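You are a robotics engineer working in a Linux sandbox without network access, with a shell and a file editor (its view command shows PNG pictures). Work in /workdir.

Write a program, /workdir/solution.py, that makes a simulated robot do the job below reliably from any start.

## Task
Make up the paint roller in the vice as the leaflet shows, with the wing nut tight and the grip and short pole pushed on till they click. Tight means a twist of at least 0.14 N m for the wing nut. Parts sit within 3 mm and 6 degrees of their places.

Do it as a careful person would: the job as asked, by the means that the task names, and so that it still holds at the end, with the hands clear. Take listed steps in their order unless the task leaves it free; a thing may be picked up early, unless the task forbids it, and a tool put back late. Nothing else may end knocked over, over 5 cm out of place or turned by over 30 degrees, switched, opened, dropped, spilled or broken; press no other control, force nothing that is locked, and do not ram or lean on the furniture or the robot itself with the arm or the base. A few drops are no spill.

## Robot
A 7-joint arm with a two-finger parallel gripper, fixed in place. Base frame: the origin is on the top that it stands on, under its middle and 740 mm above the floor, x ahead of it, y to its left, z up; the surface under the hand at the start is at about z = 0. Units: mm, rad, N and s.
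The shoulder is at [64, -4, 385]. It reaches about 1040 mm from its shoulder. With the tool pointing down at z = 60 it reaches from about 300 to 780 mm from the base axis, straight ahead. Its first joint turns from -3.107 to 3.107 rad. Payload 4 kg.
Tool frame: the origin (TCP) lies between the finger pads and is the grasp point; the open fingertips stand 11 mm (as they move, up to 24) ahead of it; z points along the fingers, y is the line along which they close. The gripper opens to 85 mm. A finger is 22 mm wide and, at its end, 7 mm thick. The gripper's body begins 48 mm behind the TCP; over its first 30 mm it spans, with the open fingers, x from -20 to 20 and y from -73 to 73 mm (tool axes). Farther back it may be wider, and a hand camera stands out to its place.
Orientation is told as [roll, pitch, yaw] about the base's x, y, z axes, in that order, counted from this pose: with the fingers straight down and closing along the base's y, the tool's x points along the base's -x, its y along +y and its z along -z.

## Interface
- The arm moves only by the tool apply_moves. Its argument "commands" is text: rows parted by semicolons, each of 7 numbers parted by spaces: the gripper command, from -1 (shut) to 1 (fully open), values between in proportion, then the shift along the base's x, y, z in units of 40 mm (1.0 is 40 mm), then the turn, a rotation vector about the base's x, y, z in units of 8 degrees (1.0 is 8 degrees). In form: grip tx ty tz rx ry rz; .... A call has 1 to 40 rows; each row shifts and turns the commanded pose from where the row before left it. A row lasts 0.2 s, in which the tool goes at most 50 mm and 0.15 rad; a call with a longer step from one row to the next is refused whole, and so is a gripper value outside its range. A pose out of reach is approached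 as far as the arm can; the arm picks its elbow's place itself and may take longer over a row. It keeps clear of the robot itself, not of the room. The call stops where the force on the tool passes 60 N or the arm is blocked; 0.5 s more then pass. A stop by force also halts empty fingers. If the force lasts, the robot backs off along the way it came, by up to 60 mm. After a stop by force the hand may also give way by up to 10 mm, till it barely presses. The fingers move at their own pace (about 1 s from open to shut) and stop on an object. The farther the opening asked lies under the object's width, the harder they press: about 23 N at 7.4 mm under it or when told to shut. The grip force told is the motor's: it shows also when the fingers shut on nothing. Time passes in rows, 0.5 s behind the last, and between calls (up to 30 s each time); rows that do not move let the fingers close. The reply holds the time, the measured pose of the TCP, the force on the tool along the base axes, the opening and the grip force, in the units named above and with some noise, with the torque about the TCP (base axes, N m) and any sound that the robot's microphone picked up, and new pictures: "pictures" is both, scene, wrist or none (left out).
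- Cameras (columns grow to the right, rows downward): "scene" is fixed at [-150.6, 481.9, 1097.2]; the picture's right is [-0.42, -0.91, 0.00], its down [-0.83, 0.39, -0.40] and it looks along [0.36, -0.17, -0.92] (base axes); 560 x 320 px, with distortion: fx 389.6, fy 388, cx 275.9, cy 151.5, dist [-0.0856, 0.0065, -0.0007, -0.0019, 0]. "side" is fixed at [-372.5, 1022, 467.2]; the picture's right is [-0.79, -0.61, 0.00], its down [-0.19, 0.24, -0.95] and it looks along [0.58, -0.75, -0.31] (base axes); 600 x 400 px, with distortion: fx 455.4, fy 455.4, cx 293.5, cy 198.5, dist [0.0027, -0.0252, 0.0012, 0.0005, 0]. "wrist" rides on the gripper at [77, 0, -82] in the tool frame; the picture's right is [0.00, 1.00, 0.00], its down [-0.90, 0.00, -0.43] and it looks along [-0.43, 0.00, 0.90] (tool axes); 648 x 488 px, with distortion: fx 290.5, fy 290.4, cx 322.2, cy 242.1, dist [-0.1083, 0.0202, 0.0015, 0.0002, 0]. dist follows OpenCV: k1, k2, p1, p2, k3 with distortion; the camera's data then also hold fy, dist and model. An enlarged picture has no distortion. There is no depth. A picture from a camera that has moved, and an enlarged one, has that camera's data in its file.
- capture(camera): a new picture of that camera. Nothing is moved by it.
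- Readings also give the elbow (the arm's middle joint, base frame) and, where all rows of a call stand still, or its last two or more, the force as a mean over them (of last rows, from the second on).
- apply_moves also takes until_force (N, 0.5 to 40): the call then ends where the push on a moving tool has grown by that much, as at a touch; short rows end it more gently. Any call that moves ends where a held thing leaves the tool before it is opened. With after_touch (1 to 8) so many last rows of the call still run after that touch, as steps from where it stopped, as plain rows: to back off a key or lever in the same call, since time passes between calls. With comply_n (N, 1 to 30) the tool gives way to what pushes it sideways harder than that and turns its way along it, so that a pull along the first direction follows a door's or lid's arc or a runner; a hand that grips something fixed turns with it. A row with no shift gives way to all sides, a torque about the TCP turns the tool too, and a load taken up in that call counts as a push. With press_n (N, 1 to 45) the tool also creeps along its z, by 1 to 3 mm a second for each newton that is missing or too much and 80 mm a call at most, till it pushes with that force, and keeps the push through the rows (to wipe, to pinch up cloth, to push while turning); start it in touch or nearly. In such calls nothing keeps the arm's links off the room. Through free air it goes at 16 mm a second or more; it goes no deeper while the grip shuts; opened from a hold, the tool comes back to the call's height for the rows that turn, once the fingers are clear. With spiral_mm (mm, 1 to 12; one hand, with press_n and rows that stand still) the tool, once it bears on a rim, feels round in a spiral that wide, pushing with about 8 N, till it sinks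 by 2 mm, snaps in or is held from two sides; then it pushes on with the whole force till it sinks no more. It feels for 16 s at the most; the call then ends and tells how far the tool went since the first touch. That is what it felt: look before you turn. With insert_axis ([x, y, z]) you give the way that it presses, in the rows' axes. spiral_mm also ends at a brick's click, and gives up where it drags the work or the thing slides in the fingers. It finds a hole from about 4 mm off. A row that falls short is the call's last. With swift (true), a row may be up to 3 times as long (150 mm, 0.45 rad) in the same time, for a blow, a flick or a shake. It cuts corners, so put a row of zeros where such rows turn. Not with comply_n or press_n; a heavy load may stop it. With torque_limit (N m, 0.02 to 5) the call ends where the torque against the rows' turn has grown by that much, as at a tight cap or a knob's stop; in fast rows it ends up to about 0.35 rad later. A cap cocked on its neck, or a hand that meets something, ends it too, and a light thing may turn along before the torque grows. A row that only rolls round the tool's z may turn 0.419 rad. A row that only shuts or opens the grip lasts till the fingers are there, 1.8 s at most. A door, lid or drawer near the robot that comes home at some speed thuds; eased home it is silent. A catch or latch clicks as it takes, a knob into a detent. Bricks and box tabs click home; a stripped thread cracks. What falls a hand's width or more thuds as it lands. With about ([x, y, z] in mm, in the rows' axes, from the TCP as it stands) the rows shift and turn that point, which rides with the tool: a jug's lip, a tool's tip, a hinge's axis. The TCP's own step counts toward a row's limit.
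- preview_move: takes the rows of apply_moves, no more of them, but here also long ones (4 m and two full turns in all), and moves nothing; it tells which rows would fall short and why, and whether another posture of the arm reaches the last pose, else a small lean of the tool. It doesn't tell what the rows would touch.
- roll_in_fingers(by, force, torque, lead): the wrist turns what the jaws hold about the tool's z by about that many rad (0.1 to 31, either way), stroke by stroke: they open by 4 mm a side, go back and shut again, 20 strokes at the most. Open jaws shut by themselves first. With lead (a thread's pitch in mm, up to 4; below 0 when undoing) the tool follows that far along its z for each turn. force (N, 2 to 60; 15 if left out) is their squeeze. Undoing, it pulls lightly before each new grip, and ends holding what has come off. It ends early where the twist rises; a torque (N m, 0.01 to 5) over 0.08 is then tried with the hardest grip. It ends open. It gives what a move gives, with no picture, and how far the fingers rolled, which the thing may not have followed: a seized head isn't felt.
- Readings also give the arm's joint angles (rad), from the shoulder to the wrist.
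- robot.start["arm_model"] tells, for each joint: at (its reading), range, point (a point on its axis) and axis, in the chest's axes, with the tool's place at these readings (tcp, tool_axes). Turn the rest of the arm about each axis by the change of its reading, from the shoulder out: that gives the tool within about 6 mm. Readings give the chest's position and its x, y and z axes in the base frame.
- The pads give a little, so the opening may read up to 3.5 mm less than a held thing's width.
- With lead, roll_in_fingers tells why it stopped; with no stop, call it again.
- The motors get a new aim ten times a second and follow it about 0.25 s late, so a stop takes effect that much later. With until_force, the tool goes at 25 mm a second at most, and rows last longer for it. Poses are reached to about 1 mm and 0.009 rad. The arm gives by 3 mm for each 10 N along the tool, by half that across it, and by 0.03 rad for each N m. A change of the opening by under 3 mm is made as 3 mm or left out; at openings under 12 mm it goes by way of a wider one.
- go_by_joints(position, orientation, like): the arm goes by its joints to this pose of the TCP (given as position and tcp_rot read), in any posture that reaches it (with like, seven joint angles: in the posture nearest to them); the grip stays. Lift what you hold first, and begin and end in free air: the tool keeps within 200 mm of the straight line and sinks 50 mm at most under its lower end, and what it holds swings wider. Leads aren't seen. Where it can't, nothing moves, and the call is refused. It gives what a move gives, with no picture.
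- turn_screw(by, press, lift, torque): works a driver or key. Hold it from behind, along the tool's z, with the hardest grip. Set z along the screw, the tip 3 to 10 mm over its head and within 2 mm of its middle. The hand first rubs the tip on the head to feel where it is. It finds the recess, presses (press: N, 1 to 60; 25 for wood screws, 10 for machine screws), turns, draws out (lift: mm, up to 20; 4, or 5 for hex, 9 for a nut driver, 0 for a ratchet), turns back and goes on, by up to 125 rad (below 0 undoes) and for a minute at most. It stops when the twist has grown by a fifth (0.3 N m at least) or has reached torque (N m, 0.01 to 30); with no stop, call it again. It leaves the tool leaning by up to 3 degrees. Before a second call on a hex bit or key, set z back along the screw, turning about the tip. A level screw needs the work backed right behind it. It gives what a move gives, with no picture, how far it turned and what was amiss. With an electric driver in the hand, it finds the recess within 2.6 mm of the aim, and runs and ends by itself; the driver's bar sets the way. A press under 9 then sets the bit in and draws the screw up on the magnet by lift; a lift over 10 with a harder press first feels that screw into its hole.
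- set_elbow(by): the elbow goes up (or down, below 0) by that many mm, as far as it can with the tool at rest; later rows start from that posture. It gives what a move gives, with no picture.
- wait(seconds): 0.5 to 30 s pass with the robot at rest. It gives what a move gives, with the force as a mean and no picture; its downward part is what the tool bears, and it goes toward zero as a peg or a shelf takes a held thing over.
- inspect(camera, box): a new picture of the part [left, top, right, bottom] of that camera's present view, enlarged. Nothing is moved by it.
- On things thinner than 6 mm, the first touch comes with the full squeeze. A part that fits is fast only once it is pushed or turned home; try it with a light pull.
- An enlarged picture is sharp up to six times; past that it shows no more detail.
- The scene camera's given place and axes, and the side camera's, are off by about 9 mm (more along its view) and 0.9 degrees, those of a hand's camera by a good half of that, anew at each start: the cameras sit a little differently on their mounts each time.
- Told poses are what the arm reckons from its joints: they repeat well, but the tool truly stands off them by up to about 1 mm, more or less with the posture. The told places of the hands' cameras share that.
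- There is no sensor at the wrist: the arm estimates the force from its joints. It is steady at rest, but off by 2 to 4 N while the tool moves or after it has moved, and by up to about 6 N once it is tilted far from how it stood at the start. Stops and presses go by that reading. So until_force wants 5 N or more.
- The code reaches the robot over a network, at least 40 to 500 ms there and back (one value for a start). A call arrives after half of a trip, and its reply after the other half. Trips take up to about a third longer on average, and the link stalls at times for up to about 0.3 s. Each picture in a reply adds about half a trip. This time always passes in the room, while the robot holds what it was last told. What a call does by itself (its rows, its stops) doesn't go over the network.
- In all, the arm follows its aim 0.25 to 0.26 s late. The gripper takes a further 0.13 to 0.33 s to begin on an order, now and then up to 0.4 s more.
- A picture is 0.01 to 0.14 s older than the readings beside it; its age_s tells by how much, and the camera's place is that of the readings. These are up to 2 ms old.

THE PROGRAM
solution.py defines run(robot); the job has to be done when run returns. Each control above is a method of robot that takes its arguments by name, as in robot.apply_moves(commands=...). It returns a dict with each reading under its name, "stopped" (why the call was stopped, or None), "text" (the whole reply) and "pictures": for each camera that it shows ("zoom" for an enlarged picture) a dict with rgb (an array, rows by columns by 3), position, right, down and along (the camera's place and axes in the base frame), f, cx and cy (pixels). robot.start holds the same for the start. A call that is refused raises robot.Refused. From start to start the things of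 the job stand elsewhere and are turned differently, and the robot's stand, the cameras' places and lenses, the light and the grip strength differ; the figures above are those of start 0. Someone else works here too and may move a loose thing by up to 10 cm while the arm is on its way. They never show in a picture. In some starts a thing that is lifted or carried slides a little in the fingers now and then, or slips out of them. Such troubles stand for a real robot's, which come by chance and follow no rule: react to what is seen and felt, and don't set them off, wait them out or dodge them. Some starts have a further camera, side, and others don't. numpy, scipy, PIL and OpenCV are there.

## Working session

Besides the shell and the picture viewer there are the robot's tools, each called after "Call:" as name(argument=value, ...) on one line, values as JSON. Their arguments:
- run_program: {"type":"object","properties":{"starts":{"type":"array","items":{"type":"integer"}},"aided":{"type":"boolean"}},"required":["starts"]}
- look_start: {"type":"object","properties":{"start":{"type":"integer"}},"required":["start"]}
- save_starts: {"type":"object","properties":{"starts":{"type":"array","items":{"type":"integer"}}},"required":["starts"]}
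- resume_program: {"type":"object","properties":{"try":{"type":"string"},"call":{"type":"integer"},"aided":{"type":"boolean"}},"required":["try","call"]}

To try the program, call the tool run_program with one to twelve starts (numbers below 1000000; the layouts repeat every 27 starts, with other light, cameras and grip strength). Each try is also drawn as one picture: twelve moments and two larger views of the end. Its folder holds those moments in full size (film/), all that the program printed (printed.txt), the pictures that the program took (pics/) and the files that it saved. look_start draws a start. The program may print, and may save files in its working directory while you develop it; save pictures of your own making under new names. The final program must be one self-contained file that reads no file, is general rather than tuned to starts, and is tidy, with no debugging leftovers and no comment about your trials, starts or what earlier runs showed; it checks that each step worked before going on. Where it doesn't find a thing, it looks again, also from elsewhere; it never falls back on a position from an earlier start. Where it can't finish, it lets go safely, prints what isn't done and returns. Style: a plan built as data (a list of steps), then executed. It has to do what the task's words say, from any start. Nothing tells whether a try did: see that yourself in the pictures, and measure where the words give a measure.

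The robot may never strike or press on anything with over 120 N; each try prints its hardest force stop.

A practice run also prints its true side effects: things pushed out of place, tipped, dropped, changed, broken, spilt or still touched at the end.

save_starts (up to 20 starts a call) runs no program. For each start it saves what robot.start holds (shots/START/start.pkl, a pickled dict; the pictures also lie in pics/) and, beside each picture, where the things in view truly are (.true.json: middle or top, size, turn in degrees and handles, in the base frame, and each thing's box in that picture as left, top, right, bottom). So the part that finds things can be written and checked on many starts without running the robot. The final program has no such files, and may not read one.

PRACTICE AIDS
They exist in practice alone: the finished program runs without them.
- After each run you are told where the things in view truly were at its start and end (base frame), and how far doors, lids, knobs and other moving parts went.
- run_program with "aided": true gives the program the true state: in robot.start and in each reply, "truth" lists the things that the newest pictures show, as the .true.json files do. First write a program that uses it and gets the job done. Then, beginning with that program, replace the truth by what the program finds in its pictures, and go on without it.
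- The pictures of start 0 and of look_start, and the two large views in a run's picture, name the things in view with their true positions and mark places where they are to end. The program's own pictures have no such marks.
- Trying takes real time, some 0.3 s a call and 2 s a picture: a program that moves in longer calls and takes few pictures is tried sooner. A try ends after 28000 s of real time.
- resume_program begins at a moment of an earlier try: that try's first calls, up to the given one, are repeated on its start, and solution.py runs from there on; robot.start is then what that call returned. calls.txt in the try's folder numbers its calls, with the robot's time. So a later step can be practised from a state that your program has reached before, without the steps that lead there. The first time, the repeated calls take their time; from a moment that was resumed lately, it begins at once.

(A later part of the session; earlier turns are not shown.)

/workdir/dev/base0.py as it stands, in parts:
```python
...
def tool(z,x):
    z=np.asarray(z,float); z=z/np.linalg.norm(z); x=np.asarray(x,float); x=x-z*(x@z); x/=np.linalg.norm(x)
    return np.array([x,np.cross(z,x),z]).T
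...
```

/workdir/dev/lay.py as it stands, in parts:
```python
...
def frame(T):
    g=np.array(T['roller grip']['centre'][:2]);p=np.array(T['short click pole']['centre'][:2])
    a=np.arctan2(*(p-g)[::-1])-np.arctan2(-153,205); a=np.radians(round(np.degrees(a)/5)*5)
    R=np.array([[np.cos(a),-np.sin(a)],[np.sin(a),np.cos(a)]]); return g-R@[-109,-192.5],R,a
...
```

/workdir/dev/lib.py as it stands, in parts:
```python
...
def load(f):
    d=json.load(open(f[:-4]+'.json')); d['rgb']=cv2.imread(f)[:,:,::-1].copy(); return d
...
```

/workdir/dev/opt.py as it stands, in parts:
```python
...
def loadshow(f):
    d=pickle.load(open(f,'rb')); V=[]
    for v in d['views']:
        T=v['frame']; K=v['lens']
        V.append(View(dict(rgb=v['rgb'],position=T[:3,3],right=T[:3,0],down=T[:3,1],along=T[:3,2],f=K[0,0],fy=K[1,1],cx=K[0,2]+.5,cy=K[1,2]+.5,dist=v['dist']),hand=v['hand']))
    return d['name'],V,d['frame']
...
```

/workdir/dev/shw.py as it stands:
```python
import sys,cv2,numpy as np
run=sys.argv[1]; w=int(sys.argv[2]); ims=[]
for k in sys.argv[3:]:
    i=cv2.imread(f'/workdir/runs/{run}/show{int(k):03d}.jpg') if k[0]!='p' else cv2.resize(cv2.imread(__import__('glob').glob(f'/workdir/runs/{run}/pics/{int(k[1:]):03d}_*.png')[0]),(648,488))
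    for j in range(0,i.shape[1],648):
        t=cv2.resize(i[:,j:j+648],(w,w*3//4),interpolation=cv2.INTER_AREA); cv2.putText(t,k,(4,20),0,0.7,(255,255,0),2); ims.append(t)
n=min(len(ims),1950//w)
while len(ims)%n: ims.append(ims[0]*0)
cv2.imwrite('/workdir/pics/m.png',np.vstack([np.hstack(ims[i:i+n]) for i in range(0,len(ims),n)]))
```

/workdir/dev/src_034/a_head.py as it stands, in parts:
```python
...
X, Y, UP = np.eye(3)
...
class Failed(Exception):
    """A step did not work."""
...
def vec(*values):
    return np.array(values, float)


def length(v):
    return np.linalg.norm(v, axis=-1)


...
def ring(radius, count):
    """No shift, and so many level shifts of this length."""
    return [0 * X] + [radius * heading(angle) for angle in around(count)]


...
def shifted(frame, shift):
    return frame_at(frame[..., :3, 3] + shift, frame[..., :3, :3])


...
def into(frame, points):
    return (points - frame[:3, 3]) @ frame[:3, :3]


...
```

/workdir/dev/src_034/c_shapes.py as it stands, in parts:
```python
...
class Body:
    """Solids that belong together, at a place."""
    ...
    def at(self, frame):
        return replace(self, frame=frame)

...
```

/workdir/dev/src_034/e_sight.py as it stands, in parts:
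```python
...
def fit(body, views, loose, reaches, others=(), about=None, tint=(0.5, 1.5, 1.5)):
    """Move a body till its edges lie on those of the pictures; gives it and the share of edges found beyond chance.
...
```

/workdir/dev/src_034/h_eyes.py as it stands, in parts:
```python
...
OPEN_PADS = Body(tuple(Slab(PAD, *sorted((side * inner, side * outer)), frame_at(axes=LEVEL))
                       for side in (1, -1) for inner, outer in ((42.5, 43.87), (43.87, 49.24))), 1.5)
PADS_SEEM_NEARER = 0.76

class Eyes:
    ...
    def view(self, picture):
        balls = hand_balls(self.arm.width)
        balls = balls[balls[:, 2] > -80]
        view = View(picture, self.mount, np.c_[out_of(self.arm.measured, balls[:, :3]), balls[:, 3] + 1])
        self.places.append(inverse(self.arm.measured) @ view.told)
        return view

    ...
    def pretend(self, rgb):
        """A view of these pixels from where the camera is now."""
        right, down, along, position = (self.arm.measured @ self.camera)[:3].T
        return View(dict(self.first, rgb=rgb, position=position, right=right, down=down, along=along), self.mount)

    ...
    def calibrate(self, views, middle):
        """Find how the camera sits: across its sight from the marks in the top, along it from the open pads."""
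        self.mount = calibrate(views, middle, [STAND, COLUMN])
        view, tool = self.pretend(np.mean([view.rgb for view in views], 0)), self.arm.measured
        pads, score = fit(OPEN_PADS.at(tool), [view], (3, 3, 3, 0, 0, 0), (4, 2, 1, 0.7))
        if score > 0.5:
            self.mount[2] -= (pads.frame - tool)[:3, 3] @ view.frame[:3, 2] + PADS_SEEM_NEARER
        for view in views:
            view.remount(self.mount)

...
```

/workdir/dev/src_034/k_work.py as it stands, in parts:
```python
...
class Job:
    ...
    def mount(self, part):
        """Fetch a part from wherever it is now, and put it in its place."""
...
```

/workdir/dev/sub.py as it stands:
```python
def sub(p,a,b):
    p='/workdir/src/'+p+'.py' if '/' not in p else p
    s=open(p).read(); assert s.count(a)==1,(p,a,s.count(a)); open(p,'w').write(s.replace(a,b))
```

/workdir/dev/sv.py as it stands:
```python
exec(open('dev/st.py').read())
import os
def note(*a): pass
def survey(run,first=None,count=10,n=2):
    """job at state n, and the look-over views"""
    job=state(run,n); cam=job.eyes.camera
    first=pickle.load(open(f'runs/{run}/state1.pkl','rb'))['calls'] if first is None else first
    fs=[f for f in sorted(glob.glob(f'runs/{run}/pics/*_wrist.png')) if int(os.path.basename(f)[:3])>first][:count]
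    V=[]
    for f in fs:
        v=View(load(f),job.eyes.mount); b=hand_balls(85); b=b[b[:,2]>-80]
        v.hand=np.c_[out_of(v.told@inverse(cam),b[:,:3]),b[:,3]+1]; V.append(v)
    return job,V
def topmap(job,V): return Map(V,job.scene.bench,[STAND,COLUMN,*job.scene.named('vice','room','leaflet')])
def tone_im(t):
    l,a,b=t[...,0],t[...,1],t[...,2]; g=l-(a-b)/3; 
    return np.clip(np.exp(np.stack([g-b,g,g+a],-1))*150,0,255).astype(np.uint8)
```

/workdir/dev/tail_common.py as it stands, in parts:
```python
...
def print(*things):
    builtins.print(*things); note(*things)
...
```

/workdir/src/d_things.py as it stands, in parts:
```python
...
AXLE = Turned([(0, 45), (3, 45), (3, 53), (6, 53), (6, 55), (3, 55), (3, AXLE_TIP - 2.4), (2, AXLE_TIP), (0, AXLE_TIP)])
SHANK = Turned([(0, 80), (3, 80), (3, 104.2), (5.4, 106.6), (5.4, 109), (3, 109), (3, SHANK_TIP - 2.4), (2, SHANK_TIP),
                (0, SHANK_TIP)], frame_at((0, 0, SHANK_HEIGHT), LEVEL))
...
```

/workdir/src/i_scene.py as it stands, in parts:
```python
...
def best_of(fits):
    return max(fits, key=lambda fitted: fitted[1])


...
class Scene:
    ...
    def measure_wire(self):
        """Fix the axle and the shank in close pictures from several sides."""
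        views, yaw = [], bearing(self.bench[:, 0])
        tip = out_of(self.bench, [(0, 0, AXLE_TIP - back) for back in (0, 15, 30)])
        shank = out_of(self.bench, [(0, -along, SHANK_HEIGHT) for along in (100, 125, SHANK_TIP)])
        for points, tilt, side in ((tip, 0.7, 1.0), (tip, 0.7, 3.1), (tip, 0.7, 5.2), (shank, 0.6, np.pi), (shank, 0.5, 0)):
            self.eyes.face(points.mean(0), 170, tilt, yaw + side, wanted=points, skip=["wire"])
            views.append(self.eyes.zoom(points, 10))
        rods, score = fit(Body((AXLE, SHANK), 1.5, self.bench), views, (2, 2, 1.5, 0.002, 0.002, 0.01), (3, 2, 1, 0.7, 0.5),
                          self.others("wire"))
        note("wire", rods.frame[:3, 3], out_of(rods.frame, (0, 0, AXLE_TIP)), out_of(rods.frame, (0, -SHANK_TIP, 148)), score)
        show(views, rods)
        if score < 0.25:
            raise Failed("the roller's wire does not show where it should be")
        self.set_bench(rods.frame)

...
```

View /workdir/pics/m.png

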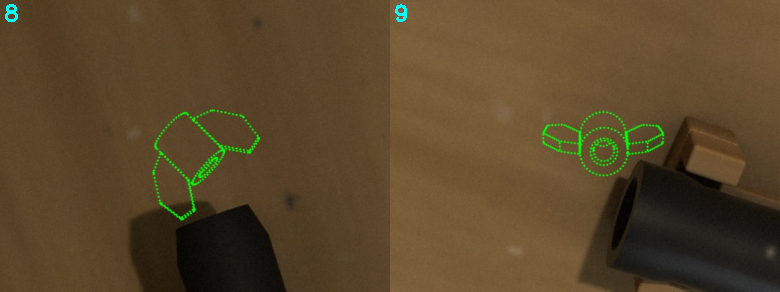

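```bash
cd /workdir; python3 dev/shw.py 035_start109 390 13 14 7 3; grep -h "bench\|\] wire" runs/035_*/log.txt runs/034_*/log.txt | cut -c1-200
```

```text
[108s c41] bench [260.49 451.09  -0.77] 0.4 [ 1.16  2.28 -2.02  0.    0.   -0.  ]
[608s c117] wire [260.37 451.04  -1.02] [260.27 451.09 249.18] [260.52 295.77 147.01] 0.49
[124s c46] bench [430.89   8.19  -0.71] 0.39 [-1.28 -2.6   9.61 -0.01 -0.    0.01]
[1146s c165] wire [430.62   7.47   0.04] [430.31   7.29 250.24] [ 541.36 -101.33  148.1 ] 0.23
[1168s c184] wire [430.41   7.6    0.32] [430.07   7.45 250.52] [ 541.09 -101.22  148.4 ] 0.17
[95s c38] bench [310.41 500.73  -1.02] 0.4 [ 2.12  4.38  8.29  0.01  0.   -0.01]
[604s c111] wire [310.3  500.83  -0.66] [310.49 500.68 249.54] [310.79 345.44 147.25] 0.55
[112s c38] bench [310.86 500.19  -1.44] 0.31 [ 1.7   4.35 -5.83 -0.    0.01 -0.01]
[808s c134] wire [311.16 500.13  -1.89] [310.56 500.21 248.31] [310.72 344.88 146.16] 0.34
[127s c58] bench [359.13  77.85  -0.89] 0.41 [ 1.19  4.2  -5.48  0.   -0.    0.  ]
[622s c139] wire [359.8   78.18  -0.47] [359.82  77.98 249.73] [469.61 -31.77 147.44] 0.45
[96s c42] bench [310.83 401.9   -0.71] 0.44 [ 0.33  4.58  4.   -0.    0.01  0.01]
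[606s c121] wire [311.5  401.59  -0.72] [311.1  401.16 249.48] [310.38 246.04 147.01] 0.51
[74s c41] bench [209.89 500.53  -0.93] 0.41 [5.82 2.35 1.39 0.01 0.01 0.01]
[545s c118] wire [209.47 500.52  -0.53] [209.5  500.56 249.67] [209.75 345.25 147.5 ] 0.5
[83s c41] bench [311.03 400.73  -1.04] 0.42 [  1.23  -4.91 -11.62   0.     0.    -0.  ]
[566s c118] wire [311.01 400.09  -0.73] [310.62 399.94 249.47] [311.05 244.71 147.18] 0.56
[95s c39] bench [310.77 501.08  -0.88] 0.44 [ 4.1   5.64 -2.56  0.01  0.01  0.01]
[611s c114] wire [311.05 500.48  -0.81] [310.84 500.71 249.39] [310.89 345.32 147.33] 0.53
[93s c44] bench [573.73 134.35  -0.72] 0.36 [-3.07  1.73 -5.52  0.01 -0.01 -0.  ]
[606s c123] wire [574.44 133.88  -1.03] [574.46 134.   249.17] [463.92  24.86 147.03] 0.38
[116s c42] bench [259.49 400.15  -0.78] 0.44 [ 1.52  3.65 -4.47 -0.   -0.01  0.  ]
[621s c124] wire [259.97 400.1   -0.76] [260.1  400.31 249.44] [260.09 244.92 147.37] 0.48
[94s c40] bench [310.38 400.12  -0.9 ] 0.39 [ 0.09  3.05 -2.77 -0.01  0.01 -0.01]
[584s c115] wire [310.17 400.27  -0.97] [310.27 399.82 249.23] [310.1  244.71 146.75] 0.48
[105s c41] bench [258.89 450.34  -0.53] 0.38 [-1.41 -0.62 12.42  0.    0.   -0.  ]
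[648s c120] wire [259.14 450.06  -0.34] [259.27 449.95 249.86] [259.59 294.7  147.59] 0.48
[123s c46] bench [430.6    6.91  -0.53] 0.44 [ 0.46 -2.93  0.9  -0.    0.01  0.01]
[669s c127] wire [431.41   7.36  -0.53] [431.32   7.38 249.67] [ 540.81 -102.8   147.52] 0.4
[113s c38] bench [308.84 499.82  -0.77] 0.41 [ 0.09  2.3  -7.46  0.    0.    0.01]
[623s c111] wire [309.05 500.3   -0.96] [309.52 500.45 249.24] [309.46 345.09 147.12] 0.45
[98s c38] bench [309.54 500.49  -0.81] 0.44 [ 1.12 -2.42  0.38 -0.    0.   -0.  ]
[627s c114] wire [309.99 500.4   -0.31] [310.07 500.41 249.89] [310.1  345.11 147.7 ] 0.49
[118s c57] bench [361.26  79.68   0.43] 0.41 [ 1.77 -3.51 -6.75 -0.01 -0.    0.01]
[726s c161] wire [361.04  78.92  -0.92] [361.25  78.77 249.28] [471.03 -30.93 146.93] 0.44
[89s c42] bench [310.54 400.5   -0.56] 0.41 [ 1.9   1.37 -5.73  0.01  0.   -0.01]
[607s c120] wire [310.68 400.36  -0.63] [310.73 400.27 249.57] [310.5  245.01 147.31] 0.54
[95s c40] bench [208.64 501.79  -0.36] 0.39 [ -5.42   0.79 -12.49   0.    -0.    -0.01]
[636s c117] wire [208.78 501.16  -0.6 ] [209.07 501.09 249.6 ] [208.95 345.82 147.35] 0.47
[91s c42] bench [311.26 401.28  -0.02] 0.43 [-1.17  1.85 -0.49 -0.01  0.01  0.01]
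[611s c118] wire [311.2  400.53  -0.39] [310.88 400.65 249.81] [310.61 245.3  147.68] 0.51
[111s c38] bench [310.61 501.26  -1.3 ] 0.39 [ 0.02  0.98 -4.48 -0.01 -0.    0.  ]
[678s c113] wire [310.34 500.6   -0.93] [310.49 500.67 249.27] [310.54 345.34 147.12] 0.46
[131s c52] bench [309.93 201.02  -0.32] 0.43 [-1.8   2.15 -2.02 -0.    0.    0.01]
[690s c131] wire [309.48 200.2   -0.58] [309.62 200.56 249.62] [309.87  45.12 147.64] 0.45
[92s c41] bench [572.96 135.19  -0.78] 0.41 [-4.52 -2.48 -7.46  0.   -0.   -0.  ]
[615s c120] wire [572.74 134.88  -0.72] [572.57 134.66 249.48] [462.88  24.89 147.11] 0.54
[101s c42] bench [309.45 451.27  -0.62] 0.37 [ 0.44  5.15 -2.62 -0.01  0.    0.02]
[640s c116] wire [309.5  450.9   -1.06] [309.81 450.87 249.14] [309.79 295.58 146.92] 0.45
```

View /workdir/pics/m.png

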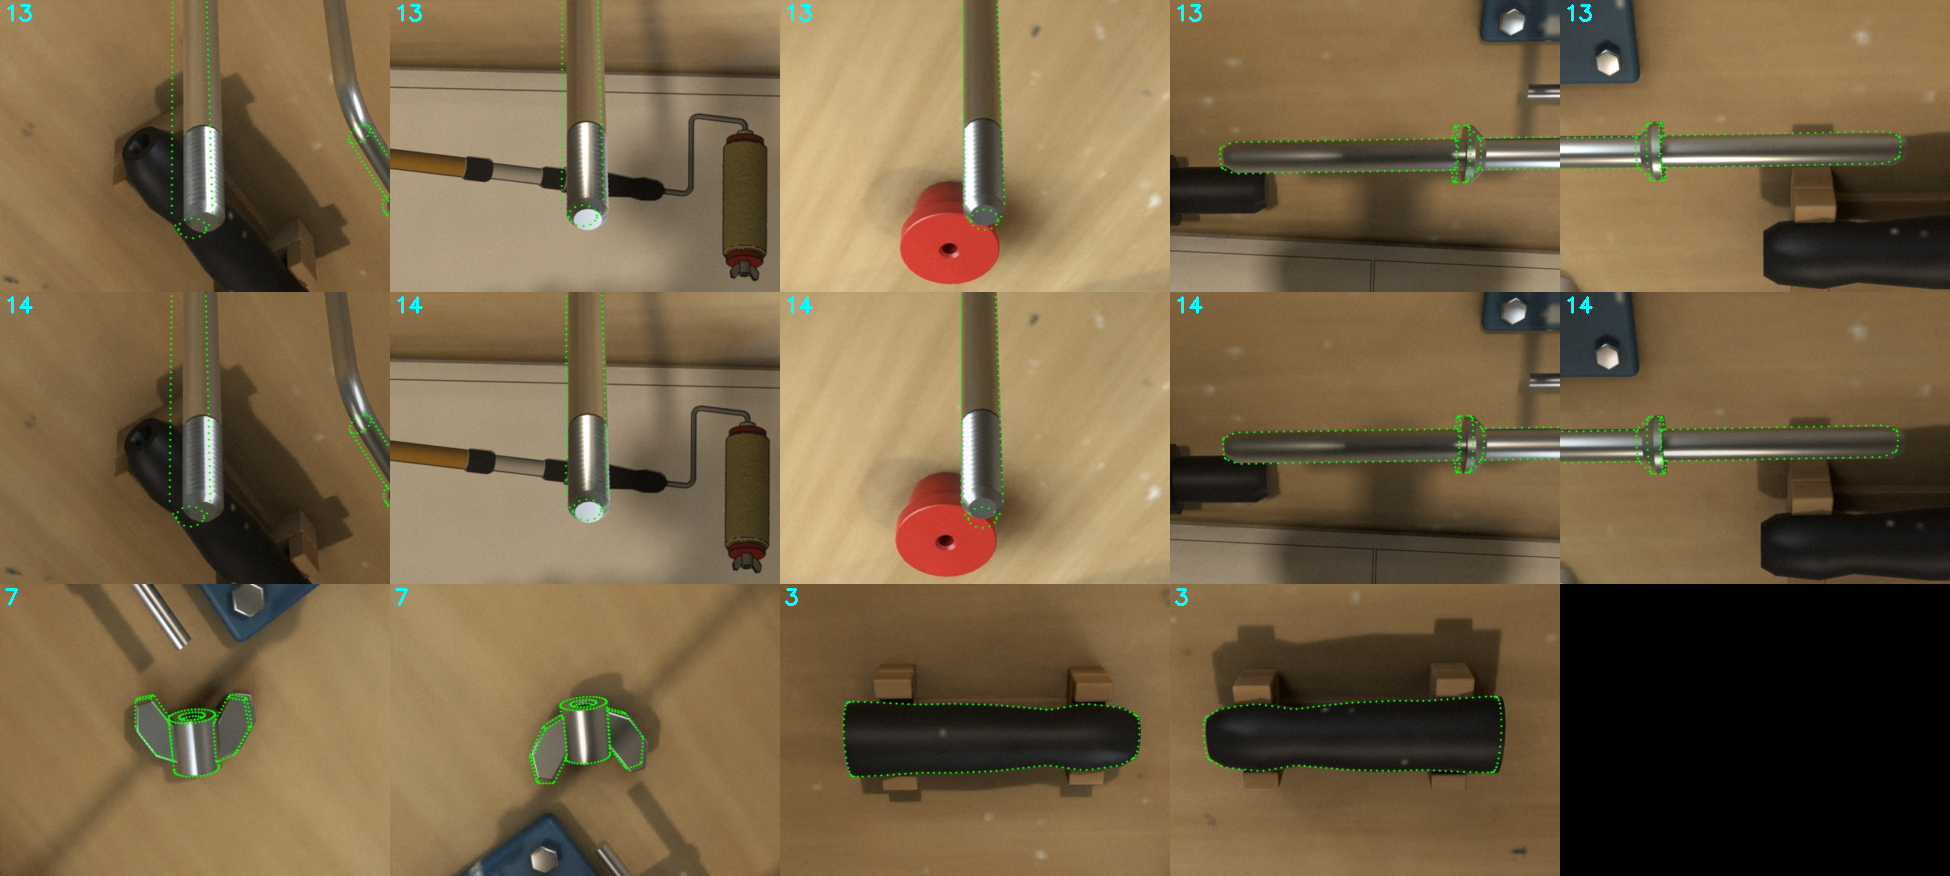

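```bash
cd /workdir; cat > dev/t66.py <<'E'
exec(open('dev/st.py').read())
for run in sorted(glob.glob(sys.argv[1])):
    f=[f for f in sorted(glob.glob(run+'/show*.pkl'))[:22] if pickle.load(open(f,'rb'))['name'][0]=='wire'][0]
    n,V,fr=loadshow(f); out=[]; sc=[]
    for k,v in enumerate(V):
        b=Body((AXLE if k<3 else SHANK,),1.0,fr)
        s,c=best_of(fit(b.at(shifted(fr,v.frame[:3,:3]@d)),[v],(2,2,0,0,0,0),(2,1,.7),[],v.frame) for d in ring(1.5,4))
        out.append(((s.frame-fr)[:3,3]@v.frame[:3,:3])[:2]); sc.append(c)
    out=np.array(out); S=pickle.load(open(run+'/state2.pkl','rb'))
    print(run[5:],round(n[-1],2),'x',out[:,0],'mean %.2f'%out[:3,0].mean(),'y',out[:,1],'sc',np.array(sc).mean().round(2),S['mount'][:3].round(1),(S['mount'][3:]*1000).round(1),flush=True)
E
python3 dev/t66.py 'runs/03[45]_*'
```

```text
034_start81 0.48 x [-0.03 -0.39 -0.03  0.76 -0.26] mean -0.15 y [-0.08 -0.37 -0.43  0.02 -0.04] sc 0.69 [-1.4 -0.6 12.4] [ 2.   4.  -4.4]
034_start82 0.4 x [ 0.08  0.04  0.92  1.08 -0.02] mean 0.35 y [ 0.1  -0.89 -0.28 -0.03  0.02] sc 0.71 [ 0.5 -2.9  0.9] [-3.6  5.9  9.5]
034_start83 0.45 x [-0.03 -1.38 -0.06 -0.52 -0.17] mean -0.49 y [ 0.24 -1.19 -0.83 -0.67 -0.03] sc 0.69 [ 0.1  2.3 -7.5] [0.7 0.7 5.3]
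034_start84 0.49 x [-0.04 -0.42 -0.03 -0.14 -0.22] mean -0.16 y [-0.43 -0.66 -0.73 -0.17  0.  ] sc 0.72 [ 1.1 -2.4  0.4] [-4.3  0.9 -3.3]
034_start85 0.44 x [ 0.14 -0.31  0.17  0.32 -0.12] mean 0.00 y [-0.45 -0.32 -0.36 -0.02  0.02] sc 0.67 [ 1.8 -3.5 -6.7] [-12.7  -2.5  12.5]
034_start86 0.54 x [-0.03 -0.16 -0.03  0.63 -0.18] mean -0.07 y [-0.07 -0.49 -0.33  0.01  0.02] sc 0.68 [ 1.9  1.4 -5.7] [ 6.9  1.5 -7.7]
034_start87 0.47 x [-0.06 -0.38 -0.05  0.75 -0.93] mean -0.16 y [-0.15 -0.76 -0.34  0.01 -0.  ] sc 0.71 [ -5.4   0.8 -12.5] [  4.3  -0.  -10.1]
034_start88 0.51 x [0.06 0.11 0.37 0.39 0.05] mean 0.18 y [ 0.08 -0.17 -0.16 -0.02  0.02] sc 0.76 [-1.2  1.8 -0.5] [-5.9  7.5 13. ]
034_start89 0.46 x [-0.04 -0.94 -0.05 -0.35  0.12] mean -0.34 y [ 0.31 -0.48 -0.66 -0.42 -0.02] sc 0.69 [ 0.   1.  -4.5] [-5.2 -3.5  4.6]
034_start90 0.45 x [-0.06 -0.68 -0.1  -0.09 -0.18] mean -0.28 y [ 0.01 -0.53 -0.56  0.01 -0.01] sc 0.7 [-1.8  2.1 -2. ] [-1.7  1.5  5.5]
034_start91 0.54 x [ 0.05  0.    0.06  1.04 -0.37] mean 0.04 y [-0.27 -0.51 -0.46 -0.    0.01] sc 0.71 [-4.5 -2.5 -7.5] [ 2.3 -1.9 -1.7]
034_start92 0.45 x [-0.03 -0.59 -0.03  0.5  -0.38] mean -0.22 y [-0.11 -0.32 -0.49 -0.01  0.03] sc 0.67 [ 0.4  5.1 -2.6] [-8.1  2.2 17.2]
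035_start108 0.49 x [-0.02 -0.62 -0.02  0.6  -0.14] mean -0.22 y [ 0.05 -0.43 -0.34  0.01 -0.01] sc 0.68 [ 1.2  2.3 -2. ] [ 3.   2.7 -1.4]
035_start109 0.23 x [1.82 0.77 0.03 0.97 0.2 ] mean 0.87 y [-0.81  0.55 -0.61  0.04 -0.05] sc 0.6 [-1.3 -2.6  9.6] [-10.5  -1.2   9. ]
035_start110 0.55 x [-0.01 -0.57  0.    0.03 -0.11] mean -0.19 y [-0.11 -0.58 -0.8   0.07 -0.02] sc 0.75 [2.1 4.4 8.3] [ 6.2  0.9 -9.7]
035_start111 0.34 x [0.03 0.28 0.44 0.56 0.02] mean 0.25 y [ 0.26 -0.16 -0.24  0.73  0.01] sc 0.64 [ 1.7  4.3 -5.8] [-2.5  5.9 -5.3]
035_start112 0.45 x [ 0.37  0.05  0.15 -0.35  0.08] mean 0.19 y [ 0.35 -0.12 -0.72  0.   -0.01] sc 0.71 [ 1.2  4.2 -5.5] [ 4.5 -2.8  2. ]
035_start113 0.51 x [0.02 0.01 1.07 0.86 0.68] mean 0.37 y [ 0.22 -0.63 -0.23 -0.03  0.  ] sc 0.73 [0.3 4.6 4. ] [-4.1  8.9  9.3]
035_start114 0.5 x [-0.03 -0.5  -0.06  0.61 -0.12] mean -0.20 y [-0.04 -0.31 -0.85  0.   -0.02] sc 0.73 [5.8 2.4 1.4] [10.3  7.1 10.2]
035_start115 0.56 x [ 0.06 -0.    0.08  0.39 -0.42] mean 0.04 y [-0.34 -0.19 -0.33  0.03 -0.01] sc 0.71 [  1.2  -4.9 -11.6] [ 2.   3.5 -4.4]
035_start116 0.53 x [ 0.    0.03  0.82  0.48 -0.01] mean 0.28 y [ 0.01 -0.47 -0.37  0.62  0.01] sc 0.73 [ 4.1  5.6 -2.6] [5.7 8.5 9.3]
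035_start118 0.38 x [0.05 0.05 1.64 0.67 0.65] mean 0.58 y [ 0.82 -0.73 -0.19 -0.02  0.01] sc 0.67 [-3.1  1.7 -5.5] [ 8.4 -5.2 -1.9]
035_start93 0.48 x [-0.05 -0.71 -0.05 -0.15 -0.13] mean -0.27 y [ 0.03 -0.74 -0.66 -0.18 -0.01] sc 0.72 [ 1.5  3.7 -4.5] [-1.4 -7.4  1.3]
035_start94 0.48 x [-0.04 -0.39 -0.06  0.74 -0.48] mean -0.16 y [ 0.24 -0.25 -0.27  0.01 -0.02] sc 0.7 [ 0.1  3.1 -2.8] [-5.7  5.1 -8. ]
```

```bash
cd /workdir; cat > dev/t67.py <<'E'
exec(open('dev/sv.py').read())
import re
for run in sorted(glob.glob(sys.argv[1])):
    f=[f for f in sorted(glob.glob(run+'/show*.pkl'))[:22] if pickle.load(open(f,'rb'))['name'][0]=='wire'][0]
    n,V,fr=loadshow(f); out=[]
    for k,v in enumerate(V[:3]):
        b=Body((AXLE,),1.0,fr)
        s,c=best_of(fit(b.at(shifted(fr,v.frame[:3,:3]@d)),[v],(2,2,0,0,0,0),(2,1,.7),[],v.frame) for d in ring(1.5,4))
        out.append(((s.frame-fr)[:3,3]@v.frame[:3,:3])[:2])
    out=np.array(out)
    job,W=survey(run[5:]); view=job.eyes.pretend(np.mean([v.rgb for v in W],0)); tool=job.arm.measured
    pads,score=fit(OPEN_PADS.at(tool),[view],(3,3,3,0,0,0),(4,2,1,.7))
    hand=[float(m.split()[1]) for m in re.findall(r'in hand [a-z ]+ \[([^\]]*)\]',open(run+'/log.txt').read())]
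    print(run[5:],'wire %5.2f %5.2f'%tuple(out.mean(0)),'pads',(pads.frame-tool)[:3,3]@view.frame[:3,:3],round(score,2),'hand',np.array(hand[:1]),flush=True)
E
python3 dev/t67.py 'runs/03[45]_*' | tee /tmp/c.txt
```

```text
034_start81 wire -0.15 -0.29 pads [-0.03 -0.83 -0.74] 0.75 hand [-0.02]
034_start82 wire  0.35 -0.36 pads [-0.06 -0.79 -0.79] 0.77 hand [0.02]
034_start83 wire -0.49 -0.59 pads [-0.01 -0.81 -0.92] 0.75 hand [-0.14]
034_start84 wire -0.16 -0.61 pads [ 0.02 -0.66 -0.82] 0.8 hand [-0.11]
034_start85 wire  0.00 -0.38 pads [ 0.23 -0.82 -0.82] 0.75 hand [0.14]
034_start86 wire -0.07 -0.30 pads [ 0.03 -0.64 -0.74] 0.71 hand [-0.02]
034_start87 wire -0.16 -0.42 pads [-0.13 -0.89 -0.75] 0.69 hand [-0.07]
034_start88 wire  0.18 -0.08 pads [ 0.17 -0.46 -0.78] 0.78 hand [0.17]
034_start89 wire -0.34 -0.28 pads [ 0.02 -0.55 -0.67] 0.76 hand [-0.1]
034_start90 wire -0.28 -0.36 pads [-0.02 -0.46 -0.72] 0.75 hand [-0.03]
034_start91 wire  0.04 -0.41 pads [ 0.1  -0.85 -0.76] 0.75 hand [0.08]
034_start92 wire -0.22 -0.30 pads [-0.07 -0.77 -0.84] 0.72 hand [0.06]
035_start108 wire -0.22 -0.24 pads [-0.   -0.82 -0.79] 0.77 hand [-0.08]
035_start109 wire  0.87 -0.29 pads [ 0.65 -0.65 -0.79] 0.73 hand []
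035_start110 wire -0.19 -0.50 pads [ 0.01 -0.61 -0.75] 0.77 hand [-0.08]
035_start111 wire  0.25 -0.05 pads [ 0.46 -0.82 -0.8 ] 0.7 hand []
035_start112 wire  0.19 -0.17 pads [-0.08 -0.66 -0.79] 0.75 hand [-0.17]
035_start113 wire  0.37 -0.21 pads [ 0.16 -0.88 -0.78] 0.77 hand [0.18]
035_start114 wire -0.20 -0.40 pads [ 0.02 -0.79 -0.76] 0.74 hand [-0.07]
035_start115 wire  0.04 -0.29 pads [ 0.13 -0.86 -0.79] 0.75 hand [0.08]
035_start116 wire  0.28 -0.28 pads [ 0.09 -0.71 -0.8 ] 0.77 hand [0.46]
035_start118 wire  0.58 -0.03 pads [ 0.13 -0.45 -0.81] 0.67 hand [0.21]
035_start93 wire -0.27 -0.46 pads [-0.1  -0.67 -0.79] 0.74 hand [-0.14]
035_start94 wire -0.16 -0.10 pads [-0.01 -0.66 -0.72] 0.74 hand [-0.05]
```

```bash
cd /workdir; cat > /tmp/e.py <<'E'
exec(open('dev/sub.py').read())
sub('h_eyes','PADS_SEEM_NEARER = 0.76','PADS_SEEM_OFF = vec(0, -0.72, -0.77)       # along the camera\'s axes')
sub('h_eyes','''        """Find how the camera sits: across its sight from the marks in the top, along it from the open pads."""''','''        """Find how the camera sits: from the marks in the top for what is far, from the open pads for what is near."""''')
sub('h_eyes','''            self.mount[2] -= (pads.frame - tool)[:3, 3] @ view.frame[:3, 2] + PADS_SEEM_NEARER
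''','''            near, far = into(view.frame, tool[:3, 3])[2], np.mean([length(other.eye - middle) for other in views])
            miss = (pads.frame - tool)[:3, 3] @ view.frame[:3, :3] - PADS_SEEM_OFF
            miss[:2] *= far / (far - near)
            self.mount += np.r_[-miss, np.cross(UP, miss) / far]
''')
sub('i_scene','if score < 0.25:\n            raise Failed("the roller','if score < 0.12:\n            raise Failed("the roller')
E
python3 /tmp/e.py; awk '/==== step 10/{f=1} f' runs/035_start118/log.txt | cut -c1-200 | head -120
```

```text
[2888s c1162] ==== step 10 push the pole in till it clicks t 3109.4
[2890s c1162] take pole [[ -1.    -0.     0.  ] [180.    -0.    10.86]] [ 0.    0.   65.51] 0.69
[2893s c1167] confirm pole [ 396.56 -178.39   29.6 ] [-0.84 -0.46 -0.4 ] 0.0 0.67
          show 72 [ 396.56 -178.39   29.6 ] [([397.0, -178.0, 30.0], 135.0, 90)]
[2899s c1176] shut 24.1 [-0.41 -0.53 -0.24] [-2.01 -0.62  1.64]
[2902s c1178] bring 0.89 [433.17  -5.48 147.04]
[2907s c1182] in hand pole [-0.18 -0.72 -4.19] [-0.24 -4.64  1.14] [0. 0. 0.] 0.0 0.69
          show 73 [ 265.68 -169.91  151.48] [([267.0, -169.0, 147.0], 131.0, 90)]
[2907s c1182] bring 0.82 [433.17  -5.48 147.04]
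[2911s c1185] in hand pole [-0.15 -0.06  0.09] [-0.02 -0.21  0.11] [0. 0. 0.] 0.0 0.69
          show 74 [ 265.9  -171.05  147.02] [([267.0, -170.0, 143.0], 91.0, 95)]
[2913s c1188]    press 41.55 [-0.7 -0.9 -1.4] [ 0.54 -0.95 41.55]
[2914s c1189]     apply_moves stopped in row 6: the force on the tool changed by as much as was aske None [279.2, -159.3, 154.4] [-2.0, -0.8, -0.8]
[2914s c1189]    press 36.94 [-2.  -0.8 -0.8] [-0.86 -1.35 36.94]
[2915s c1190]     apply_moves stopped in row 3: the force on the tool changed by as much as was aske None [279.1, -159.2, 153.9] [-2.9, -0.8, -0.5]
[2915s c1190]    press 36.94 [-2.9 -0.8 -0.5] [-0.71 -0.85 36.94]
[2916s c1191]     apply_moves stopped in row 3: the force on the tool changed by as much as was aske None [279.2, -159.3, 154.0] [-2.8, -0.5, -0.4]
[2916s c1191]    press 36.94 [-2.8 -0.5 -0.4] [-0.49 -0.95 36.94]
[2916s c1191] thread [0. 0. 0.] 36.94
[2918s c1194] in hand pole [-0.08 -0.01  0.09] [ 0.    0.07 -0.08] [0. 0. 0.] 0.0 0.71
          show 75 [ 274.43 -162.17  147.55] [([276.0, -161.0, 144.0], 93.0, 95)]
[2919s c1197]    press 43.0 [-1.5 -0.8 -0.7] [ 0.3   1.58 43.  ]
[2920s c1198]     apply_moves stopped in row 7: the force on the tool changed by as much as was aske None [279.2, -159.3, 153.1] [-1.5, -1.3, -1.5]
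[2920s c1198]    press 37.06 [-1.5 -1.3 -1.5] [-0.33  0.68 37.06]
[2921s c1199]     apply_moves stopped in row 3: the force on the tool changed by as much as was aske None [279.3, -159.3, 152.4] [-1.2, -1.0, -1.6]
[2921s c1199]    press 36.99 [-1.2 -1.  -1.6] [-0.58  1.38 36.99]
[2922s c1200]     apply_moves stopped in row 3: the force on the tool changed by as much as was aske None [279.1, -159.1, 152.5] [-1.0, -1.3, -0.5]
[2922s c1200]    press 36.99 [-1.  -1.3 -0.5] [-0.3   1.28 36.99]
[2922s c1200] thread [0.  1.4 0. ] 36.99
[2924s c1203] in hand pole [0.16 0.   0.19] [-0.    0.18 -0.  ] [0. 0. 0.] 0.0 0.66
          show 76 [ 275.18 -162.8   145.07] [([276.0, -162.0, 142.0], 91.0, 95)]
[2925s c1206]    press 42.23 [-2.2 -0.9  1.3] [-0.43 -1.44 42.23]
[2926s c1207]     apply_moves stopped in row 7: the force on the tool changed by as much as was aske None [279.0, -159.1, 155.3] [-2.6, -1.3, -0.5]
[2926s c1207]    press 36.92 [-2.6 -1.3 -0.5] [-0.18 -1.54 36.92]
[2927s c1208]     apply_moves stopped in row 3: the force on the tool changed by as much as was aske None [278.9, -159.0, 155.4] [-3.6, -1.3, -0.6]
[2927s c1208]    press 36.94 [-3.6 -1.3 -0.6] [-0.04 -1.28 36.94]
[2928s c1209]     apply_moves stopped in row 3: the force on the tool changed by as much as was aske None [278.9, -159.0, 155.4] [-2.4, -2.6, -0.9]
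[2928s c1209]    press 36.94 [-2.4 -2.6 -0.9] [-0.04 -1.28 36.94]
[2928s c1209] thread [-0.  -1.4  0. ] 36.94
[2930s c1212] in hand pole [0.1  0.04 0.1 ] [ 0.01  0.44 -0.08] [0. 0. 0.] 0.0 0.64
          show 77 [ 275.08 -162.55  148.34] [([276.0, -162.0, 145.0], 92.0, 95)]
[2932s c1215]    press 42.84 [-2.2 -2.   0. ] [ 2.29  0.4  42.84]
[2933s c1216]     apply_moves stopped in row 7: the force on the tool changed by as much as was aske None [278.0, -158.2, 153.9] [-2.0, -1.4, -0.6]
[2933s c1216]    press 37.03 [-2.  -1.4 -0.6] [ 1.48  0.4  37.03]
[2934s c1217]     apply_moves stopped in row 4: the force on the tool changed by as much as was aske None [278.3, -158.3, 154.5] [-1.3, -1.9, -0.5]
[2934s c1217]    press 36.91 [-1.3 -1.9 -0.5] [ 1.2   0.16 36.91]
[2935s c1218]     apply_moves stopped in row 3: the force on the tool changed by as much as was aske None [278.0, -158.2, 153.9] [-2.5, -2.2, 0.4]
[2935s c1218]    press 37.03 [-2.5 -2.2  0.4] [ 1.12  0.4  37.03]
[2935s c1218] thread [1.4 0.  0. ] 37.03
[2938s c1221] in hand pole [0.15 0.01 0.12] [ 0.    0.41 -0.06] [0. 0. 0.] 0.0 0.7
          show 78 [ 274.29 -161.61  147.3 ] [([275.0, -161.0, 144.0], 97.0, 95)]
[2939s c1224]    press 43.47 [-0.1 -1.3 -0.9] [-2.49  0.37 43.47]
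[2941s c1225]     apply_moves stopped in row 7: the force on the tool changed by as much as was aske None [279.7, -159.5, 153.9] [-1.6, -1.0, 0.5]
[2941s c1225]    press 36.69 [-1.6 -1.   0.5] [-2.5   0.47 36.69]
[2941s c1226]     apply_moves stopped in row 3: the force on the tool changed by as much as was aske None [279.7, -159.5, 154.0] [-1.2, -0.8, 1.7]
[2941s c1226]    press 36.69 [-1.2 -0.8  1.7] [-2.16  0.37 36.69]
[2942s c1227]     apply_moves stopped in row 3: the force on the tool changed by as much as was aske None [279.6, -159.4, 154.0] [-0.5, -2.0, 0.5]
[2942s c1227]    press 36.7 [-0.5 -2.   0.5] [-2.36  0.55 36.7 ]
[2942s c1227] thread [-1.4  0.   0. ] 36.7
[2945s c1230] in hand pole [-0.07  0.06 -0.03] [ 0.02 -0.06 -0.07] [0. 0. 0.] 0.0 0.63
          show 79 [ 276.27 -163.31  147.33] [([277.0, -162.0, 144.0], 98.0, 94)]
[2947s c1233]    press 42.76 [ 0.1 -1.3 -0.1] [-0.09  1.16 42.76]
[2948s c1234]     apply_moves stopped in row 7: the force on the tool changed by as much as was aske None [278.4, -158.4, 152.7] [-1.5, -1.4, -0.6]
[2948s c1234]    press 36.88 [-1.5 -1.4 -0.6] [-0.27  1.28 36.88]
[2948s c1235]     apply_moves stopped in row 3: the force on the tool changed by as much as was aske None [278.3, -158.2, 152.8] [-1.9, -1.9, -1.6]
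[2948s c1235]    press 36.83 [-1.9 -1.9 -1.6] [-0.05  1.54 36.83]
[2949s c1236]     apply_moves stopped in row 3: the force on the tool changed by as much as was aske None [278.2, -158.2, 152.9] [-1.6, -1.7, -1.0]
[2949s c1236]    press 36.89 [-1.6 -1.7 -1. ] [-0.36  1.26 36.89]
[2949s c1236] thread [0.99 0.99 0.  ] 36.89
[2951s c1239] in hand pole [-0.31 -0.06 -0.06] [-0.02 -0.66  0.15] [0. 0. 0.] 0.0 0.69
          show 80 [ 273.98 -162.12  145.46] [([275.0, -161.0, 142.0], 98.0, 94)]
[2953s c1242]    press 43.24 [-0.6 -0.2 -1. ] [-0.63 -1.68 43.24]
[2954s c1243]     apply_moves stopped in row 7: the force on the tool changed by as much as was aske None [279.6, -159.7, 155.2] [-0.3, -1.7, -0.2]
[2954s c1243]    press 37.08 [-0.3 -1.7 -0.2] [-0.95 -1.18 37.08]
[2955s c1244]     apply_moves stopped in row 3: the force on the tool changed by as much as was aske None [279.2, -159.3, 155.3] [0.6, -1.8, 0.2]
[2955s c1244]    press 37.08 [ 0.6 -1.8  0.2] [-1.06 -1.27 37.08]
[2956s c1245]     apply_moves stopped in row 3: the force on the tool changed by as much as was aske None [279.4, -159.6, 155.5] [-1.6, -0.8, -0.1]
[2956s c1245]    press 37.17 [-1.6 -0.8 -0.1] [ 0.21 -1.29 37.17]
[2956s c1245] thread [-0.99 -0.99  0.  ] 37.17
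[2958s c1248] in hand pole [-0.01 -0.01 -0.03] [-0.   -0.1   0.02] [0. 0. 0.] 0.0 0.69
          show 81 [ 275.17 -162.78  148.23] [([277.0, -162.0, 145.0], 94.0, 95)]
[2959s c1251]    press 43.68 [-1.4 -0.9 -1.8] [-1.71  0.23 43.68]
[2961s c1252]     apply_moves stopped in row 7: the force on the tool changed by as much as was aske None [279.4, -159.7, 153.5] [-0.8, -1.9, -0.6]
[2961s c1252]    press 37.18 [-0.8 -1.9 -0.6] [-1.47 -0.07 37.18]
[2961s c1253]     apply_moves stopped in row 3: the force on the tool changed by as much as was aske None [279.7, -159.9, 153.1] [-1.4, -3.0, 0.6]
[2961s c1253]    press 37.11 [-1.4 -3.   0.6] [-1.46  0.33 37.11]
[2962s c1254]     apply_moves stopped in row 3: the force on the tool changed by as much as was aske None [279.6, -159.8, 153.4] [-1.5, -3.0, 0.8]
[2962s c1254]    press 37.11 [-1.5 -3.   0.8] [-1.32  0.03 37.11]
[2962s c1254] thread [-0.99  0.99  0.  ] 37.11
[2964s c1257] in hand pole [ 0.02 -0.    0.02] [-0.    0.06  0.03] [0. 0. 0.] 0.0 0.62
          show 82 [ 275.32 -163.58  146.13] [([277.0, -163.0, 143.0], 95.0, 95)]
[2966s c1260]    press 43.44 [-0.9 -1.   0.6] [ 1.93 -0.93 43.44]
[2967s c1261]     apply_moves stopped in row 6: the force on the tool changed by as much as was aske None [278.3, -158.6, 155.7] [-1.1, -0.4, -1.5]
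[2967s c1261]    press 37.23 [-1.1 -0.4 -1.5] [ 0.11 -1.17 37.23]
[2968s c1262]     apply_moves stopped in row 3: the force on the tool changed by as much as was aske None [278.2, -158.5, 155.0] [-0.8, 0.2, -1.6]
[2968s c1262]    press 37.22 [-0.8  0.2 -1.6] [ 0.25 -0.83 37.22]
[2968s c1263]     apply_moves stopped in row 3: the force on the tool changed by as much as was aske None [278.2, -158.5, 155.1] [-0.9, -0.6, -1.4]
[2968s c1263]    press 37.22 [-0.9 -0.6 -1.4] [ 0.25 -0.93 37.22]
[2968s c1263] thread [ 0.99 -0.99  0.  ] 37.22
[2970s c1266] in hand pole [0.05 0.09 0.04] [ 0.03  0.41 -0.14] [0. 0. 0.] 0.0 0.72
          show 83 [ 274.6  -161.6   148.12] [([276.0, -160.0, 145.0], 96.0, 95)]
[2972s c1269]    press 43.19 [-0.7 -1.1  0. ] [-0.34  2.72 43.19]
[2973s c1270]     apply_moves stopped in row 7: the force on the tool changed by as much as was aske None [278.8, -158.3, 150.8] [-2.1, -1.7, 0.4]
[2973s c1270]    press 36.69 [-2.1 -1.7  0.4] [ 0.3   2.82 36.69]
[2974s c1271]     apply_moves stopped in row 3: the force on the tool changed by as much as was aske None [278.9, -158.4, 151.0] [-1.7, -1.6, -0.1]
[2974s c1271]    press 36.7 [-1.7 -1.6 -0.1] [ 0.12  2.98 36.7 ]
[2975s c1272]     apply_moves stopped in row 4: the force on the tool changed by as much as was aske None [278.9, -158.4, 150.9] [-1.5, -2.6, -0.1]
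[2975s c1272]    press 36.7 [-1.5 -2.6 -0.1] [ 0.12  3.08 36.7 ]
[2975s c1272] thread [0.  2.8 0. ] 36.7
[2977s c1275] in hand pole [-0.06 -0.07 -0.01] [-0.02 -0.31  0.11] [0. 0. 0.] 0.0 0.64
          show 84 [ 275.17 -162.01  143.9 ] [([276.0, -161.0, 140.0], 94.0, 95)]
[2979s c1278]    press 42.73 [-1.  -0.4 -0.6] [-0.85 -1.84 42.73]
[2980s c1279]     apply_moves stopped in row 7: the force on the tool changed by as much as was aske None [279.1, -159.1, 156.6] [-1.4, -0.5, 0.1]
[2980s c1279]    press 37.07 [-1.4 -0.5  0.1] [-0.96 -1.64 37.07]
[2980s c1280]     apply_moves stopped in row 3: the force on the tool changed by as much as was aske None [279.4, -159.3, 156.6] [-1.2, -0.9, -0.1]
[2980s c1280]    press 37.0 [-1.2 -0.9 -0.1] [-1.13 -1.64 37.  ]
[2981s c1281]     apply_moves stopped in row 3: the force on the tool changed by as much as was aske None [279.3, -159.2, 156.7] [-0.6, -1.7, 0.1]
[2981s c1281]    press 37.0 [-0.6 -1.7  0.1] [-1.17 -1.74 37.  ]
[2981s c1281] thread [-0.  -2.8  0. ] 37.0
[2983s c1284] in hand pole [ 0.14  0.08 -0.03] [ 0.02  0.42 -0.12] [0. 0. 0.] 0.0 0.62
```

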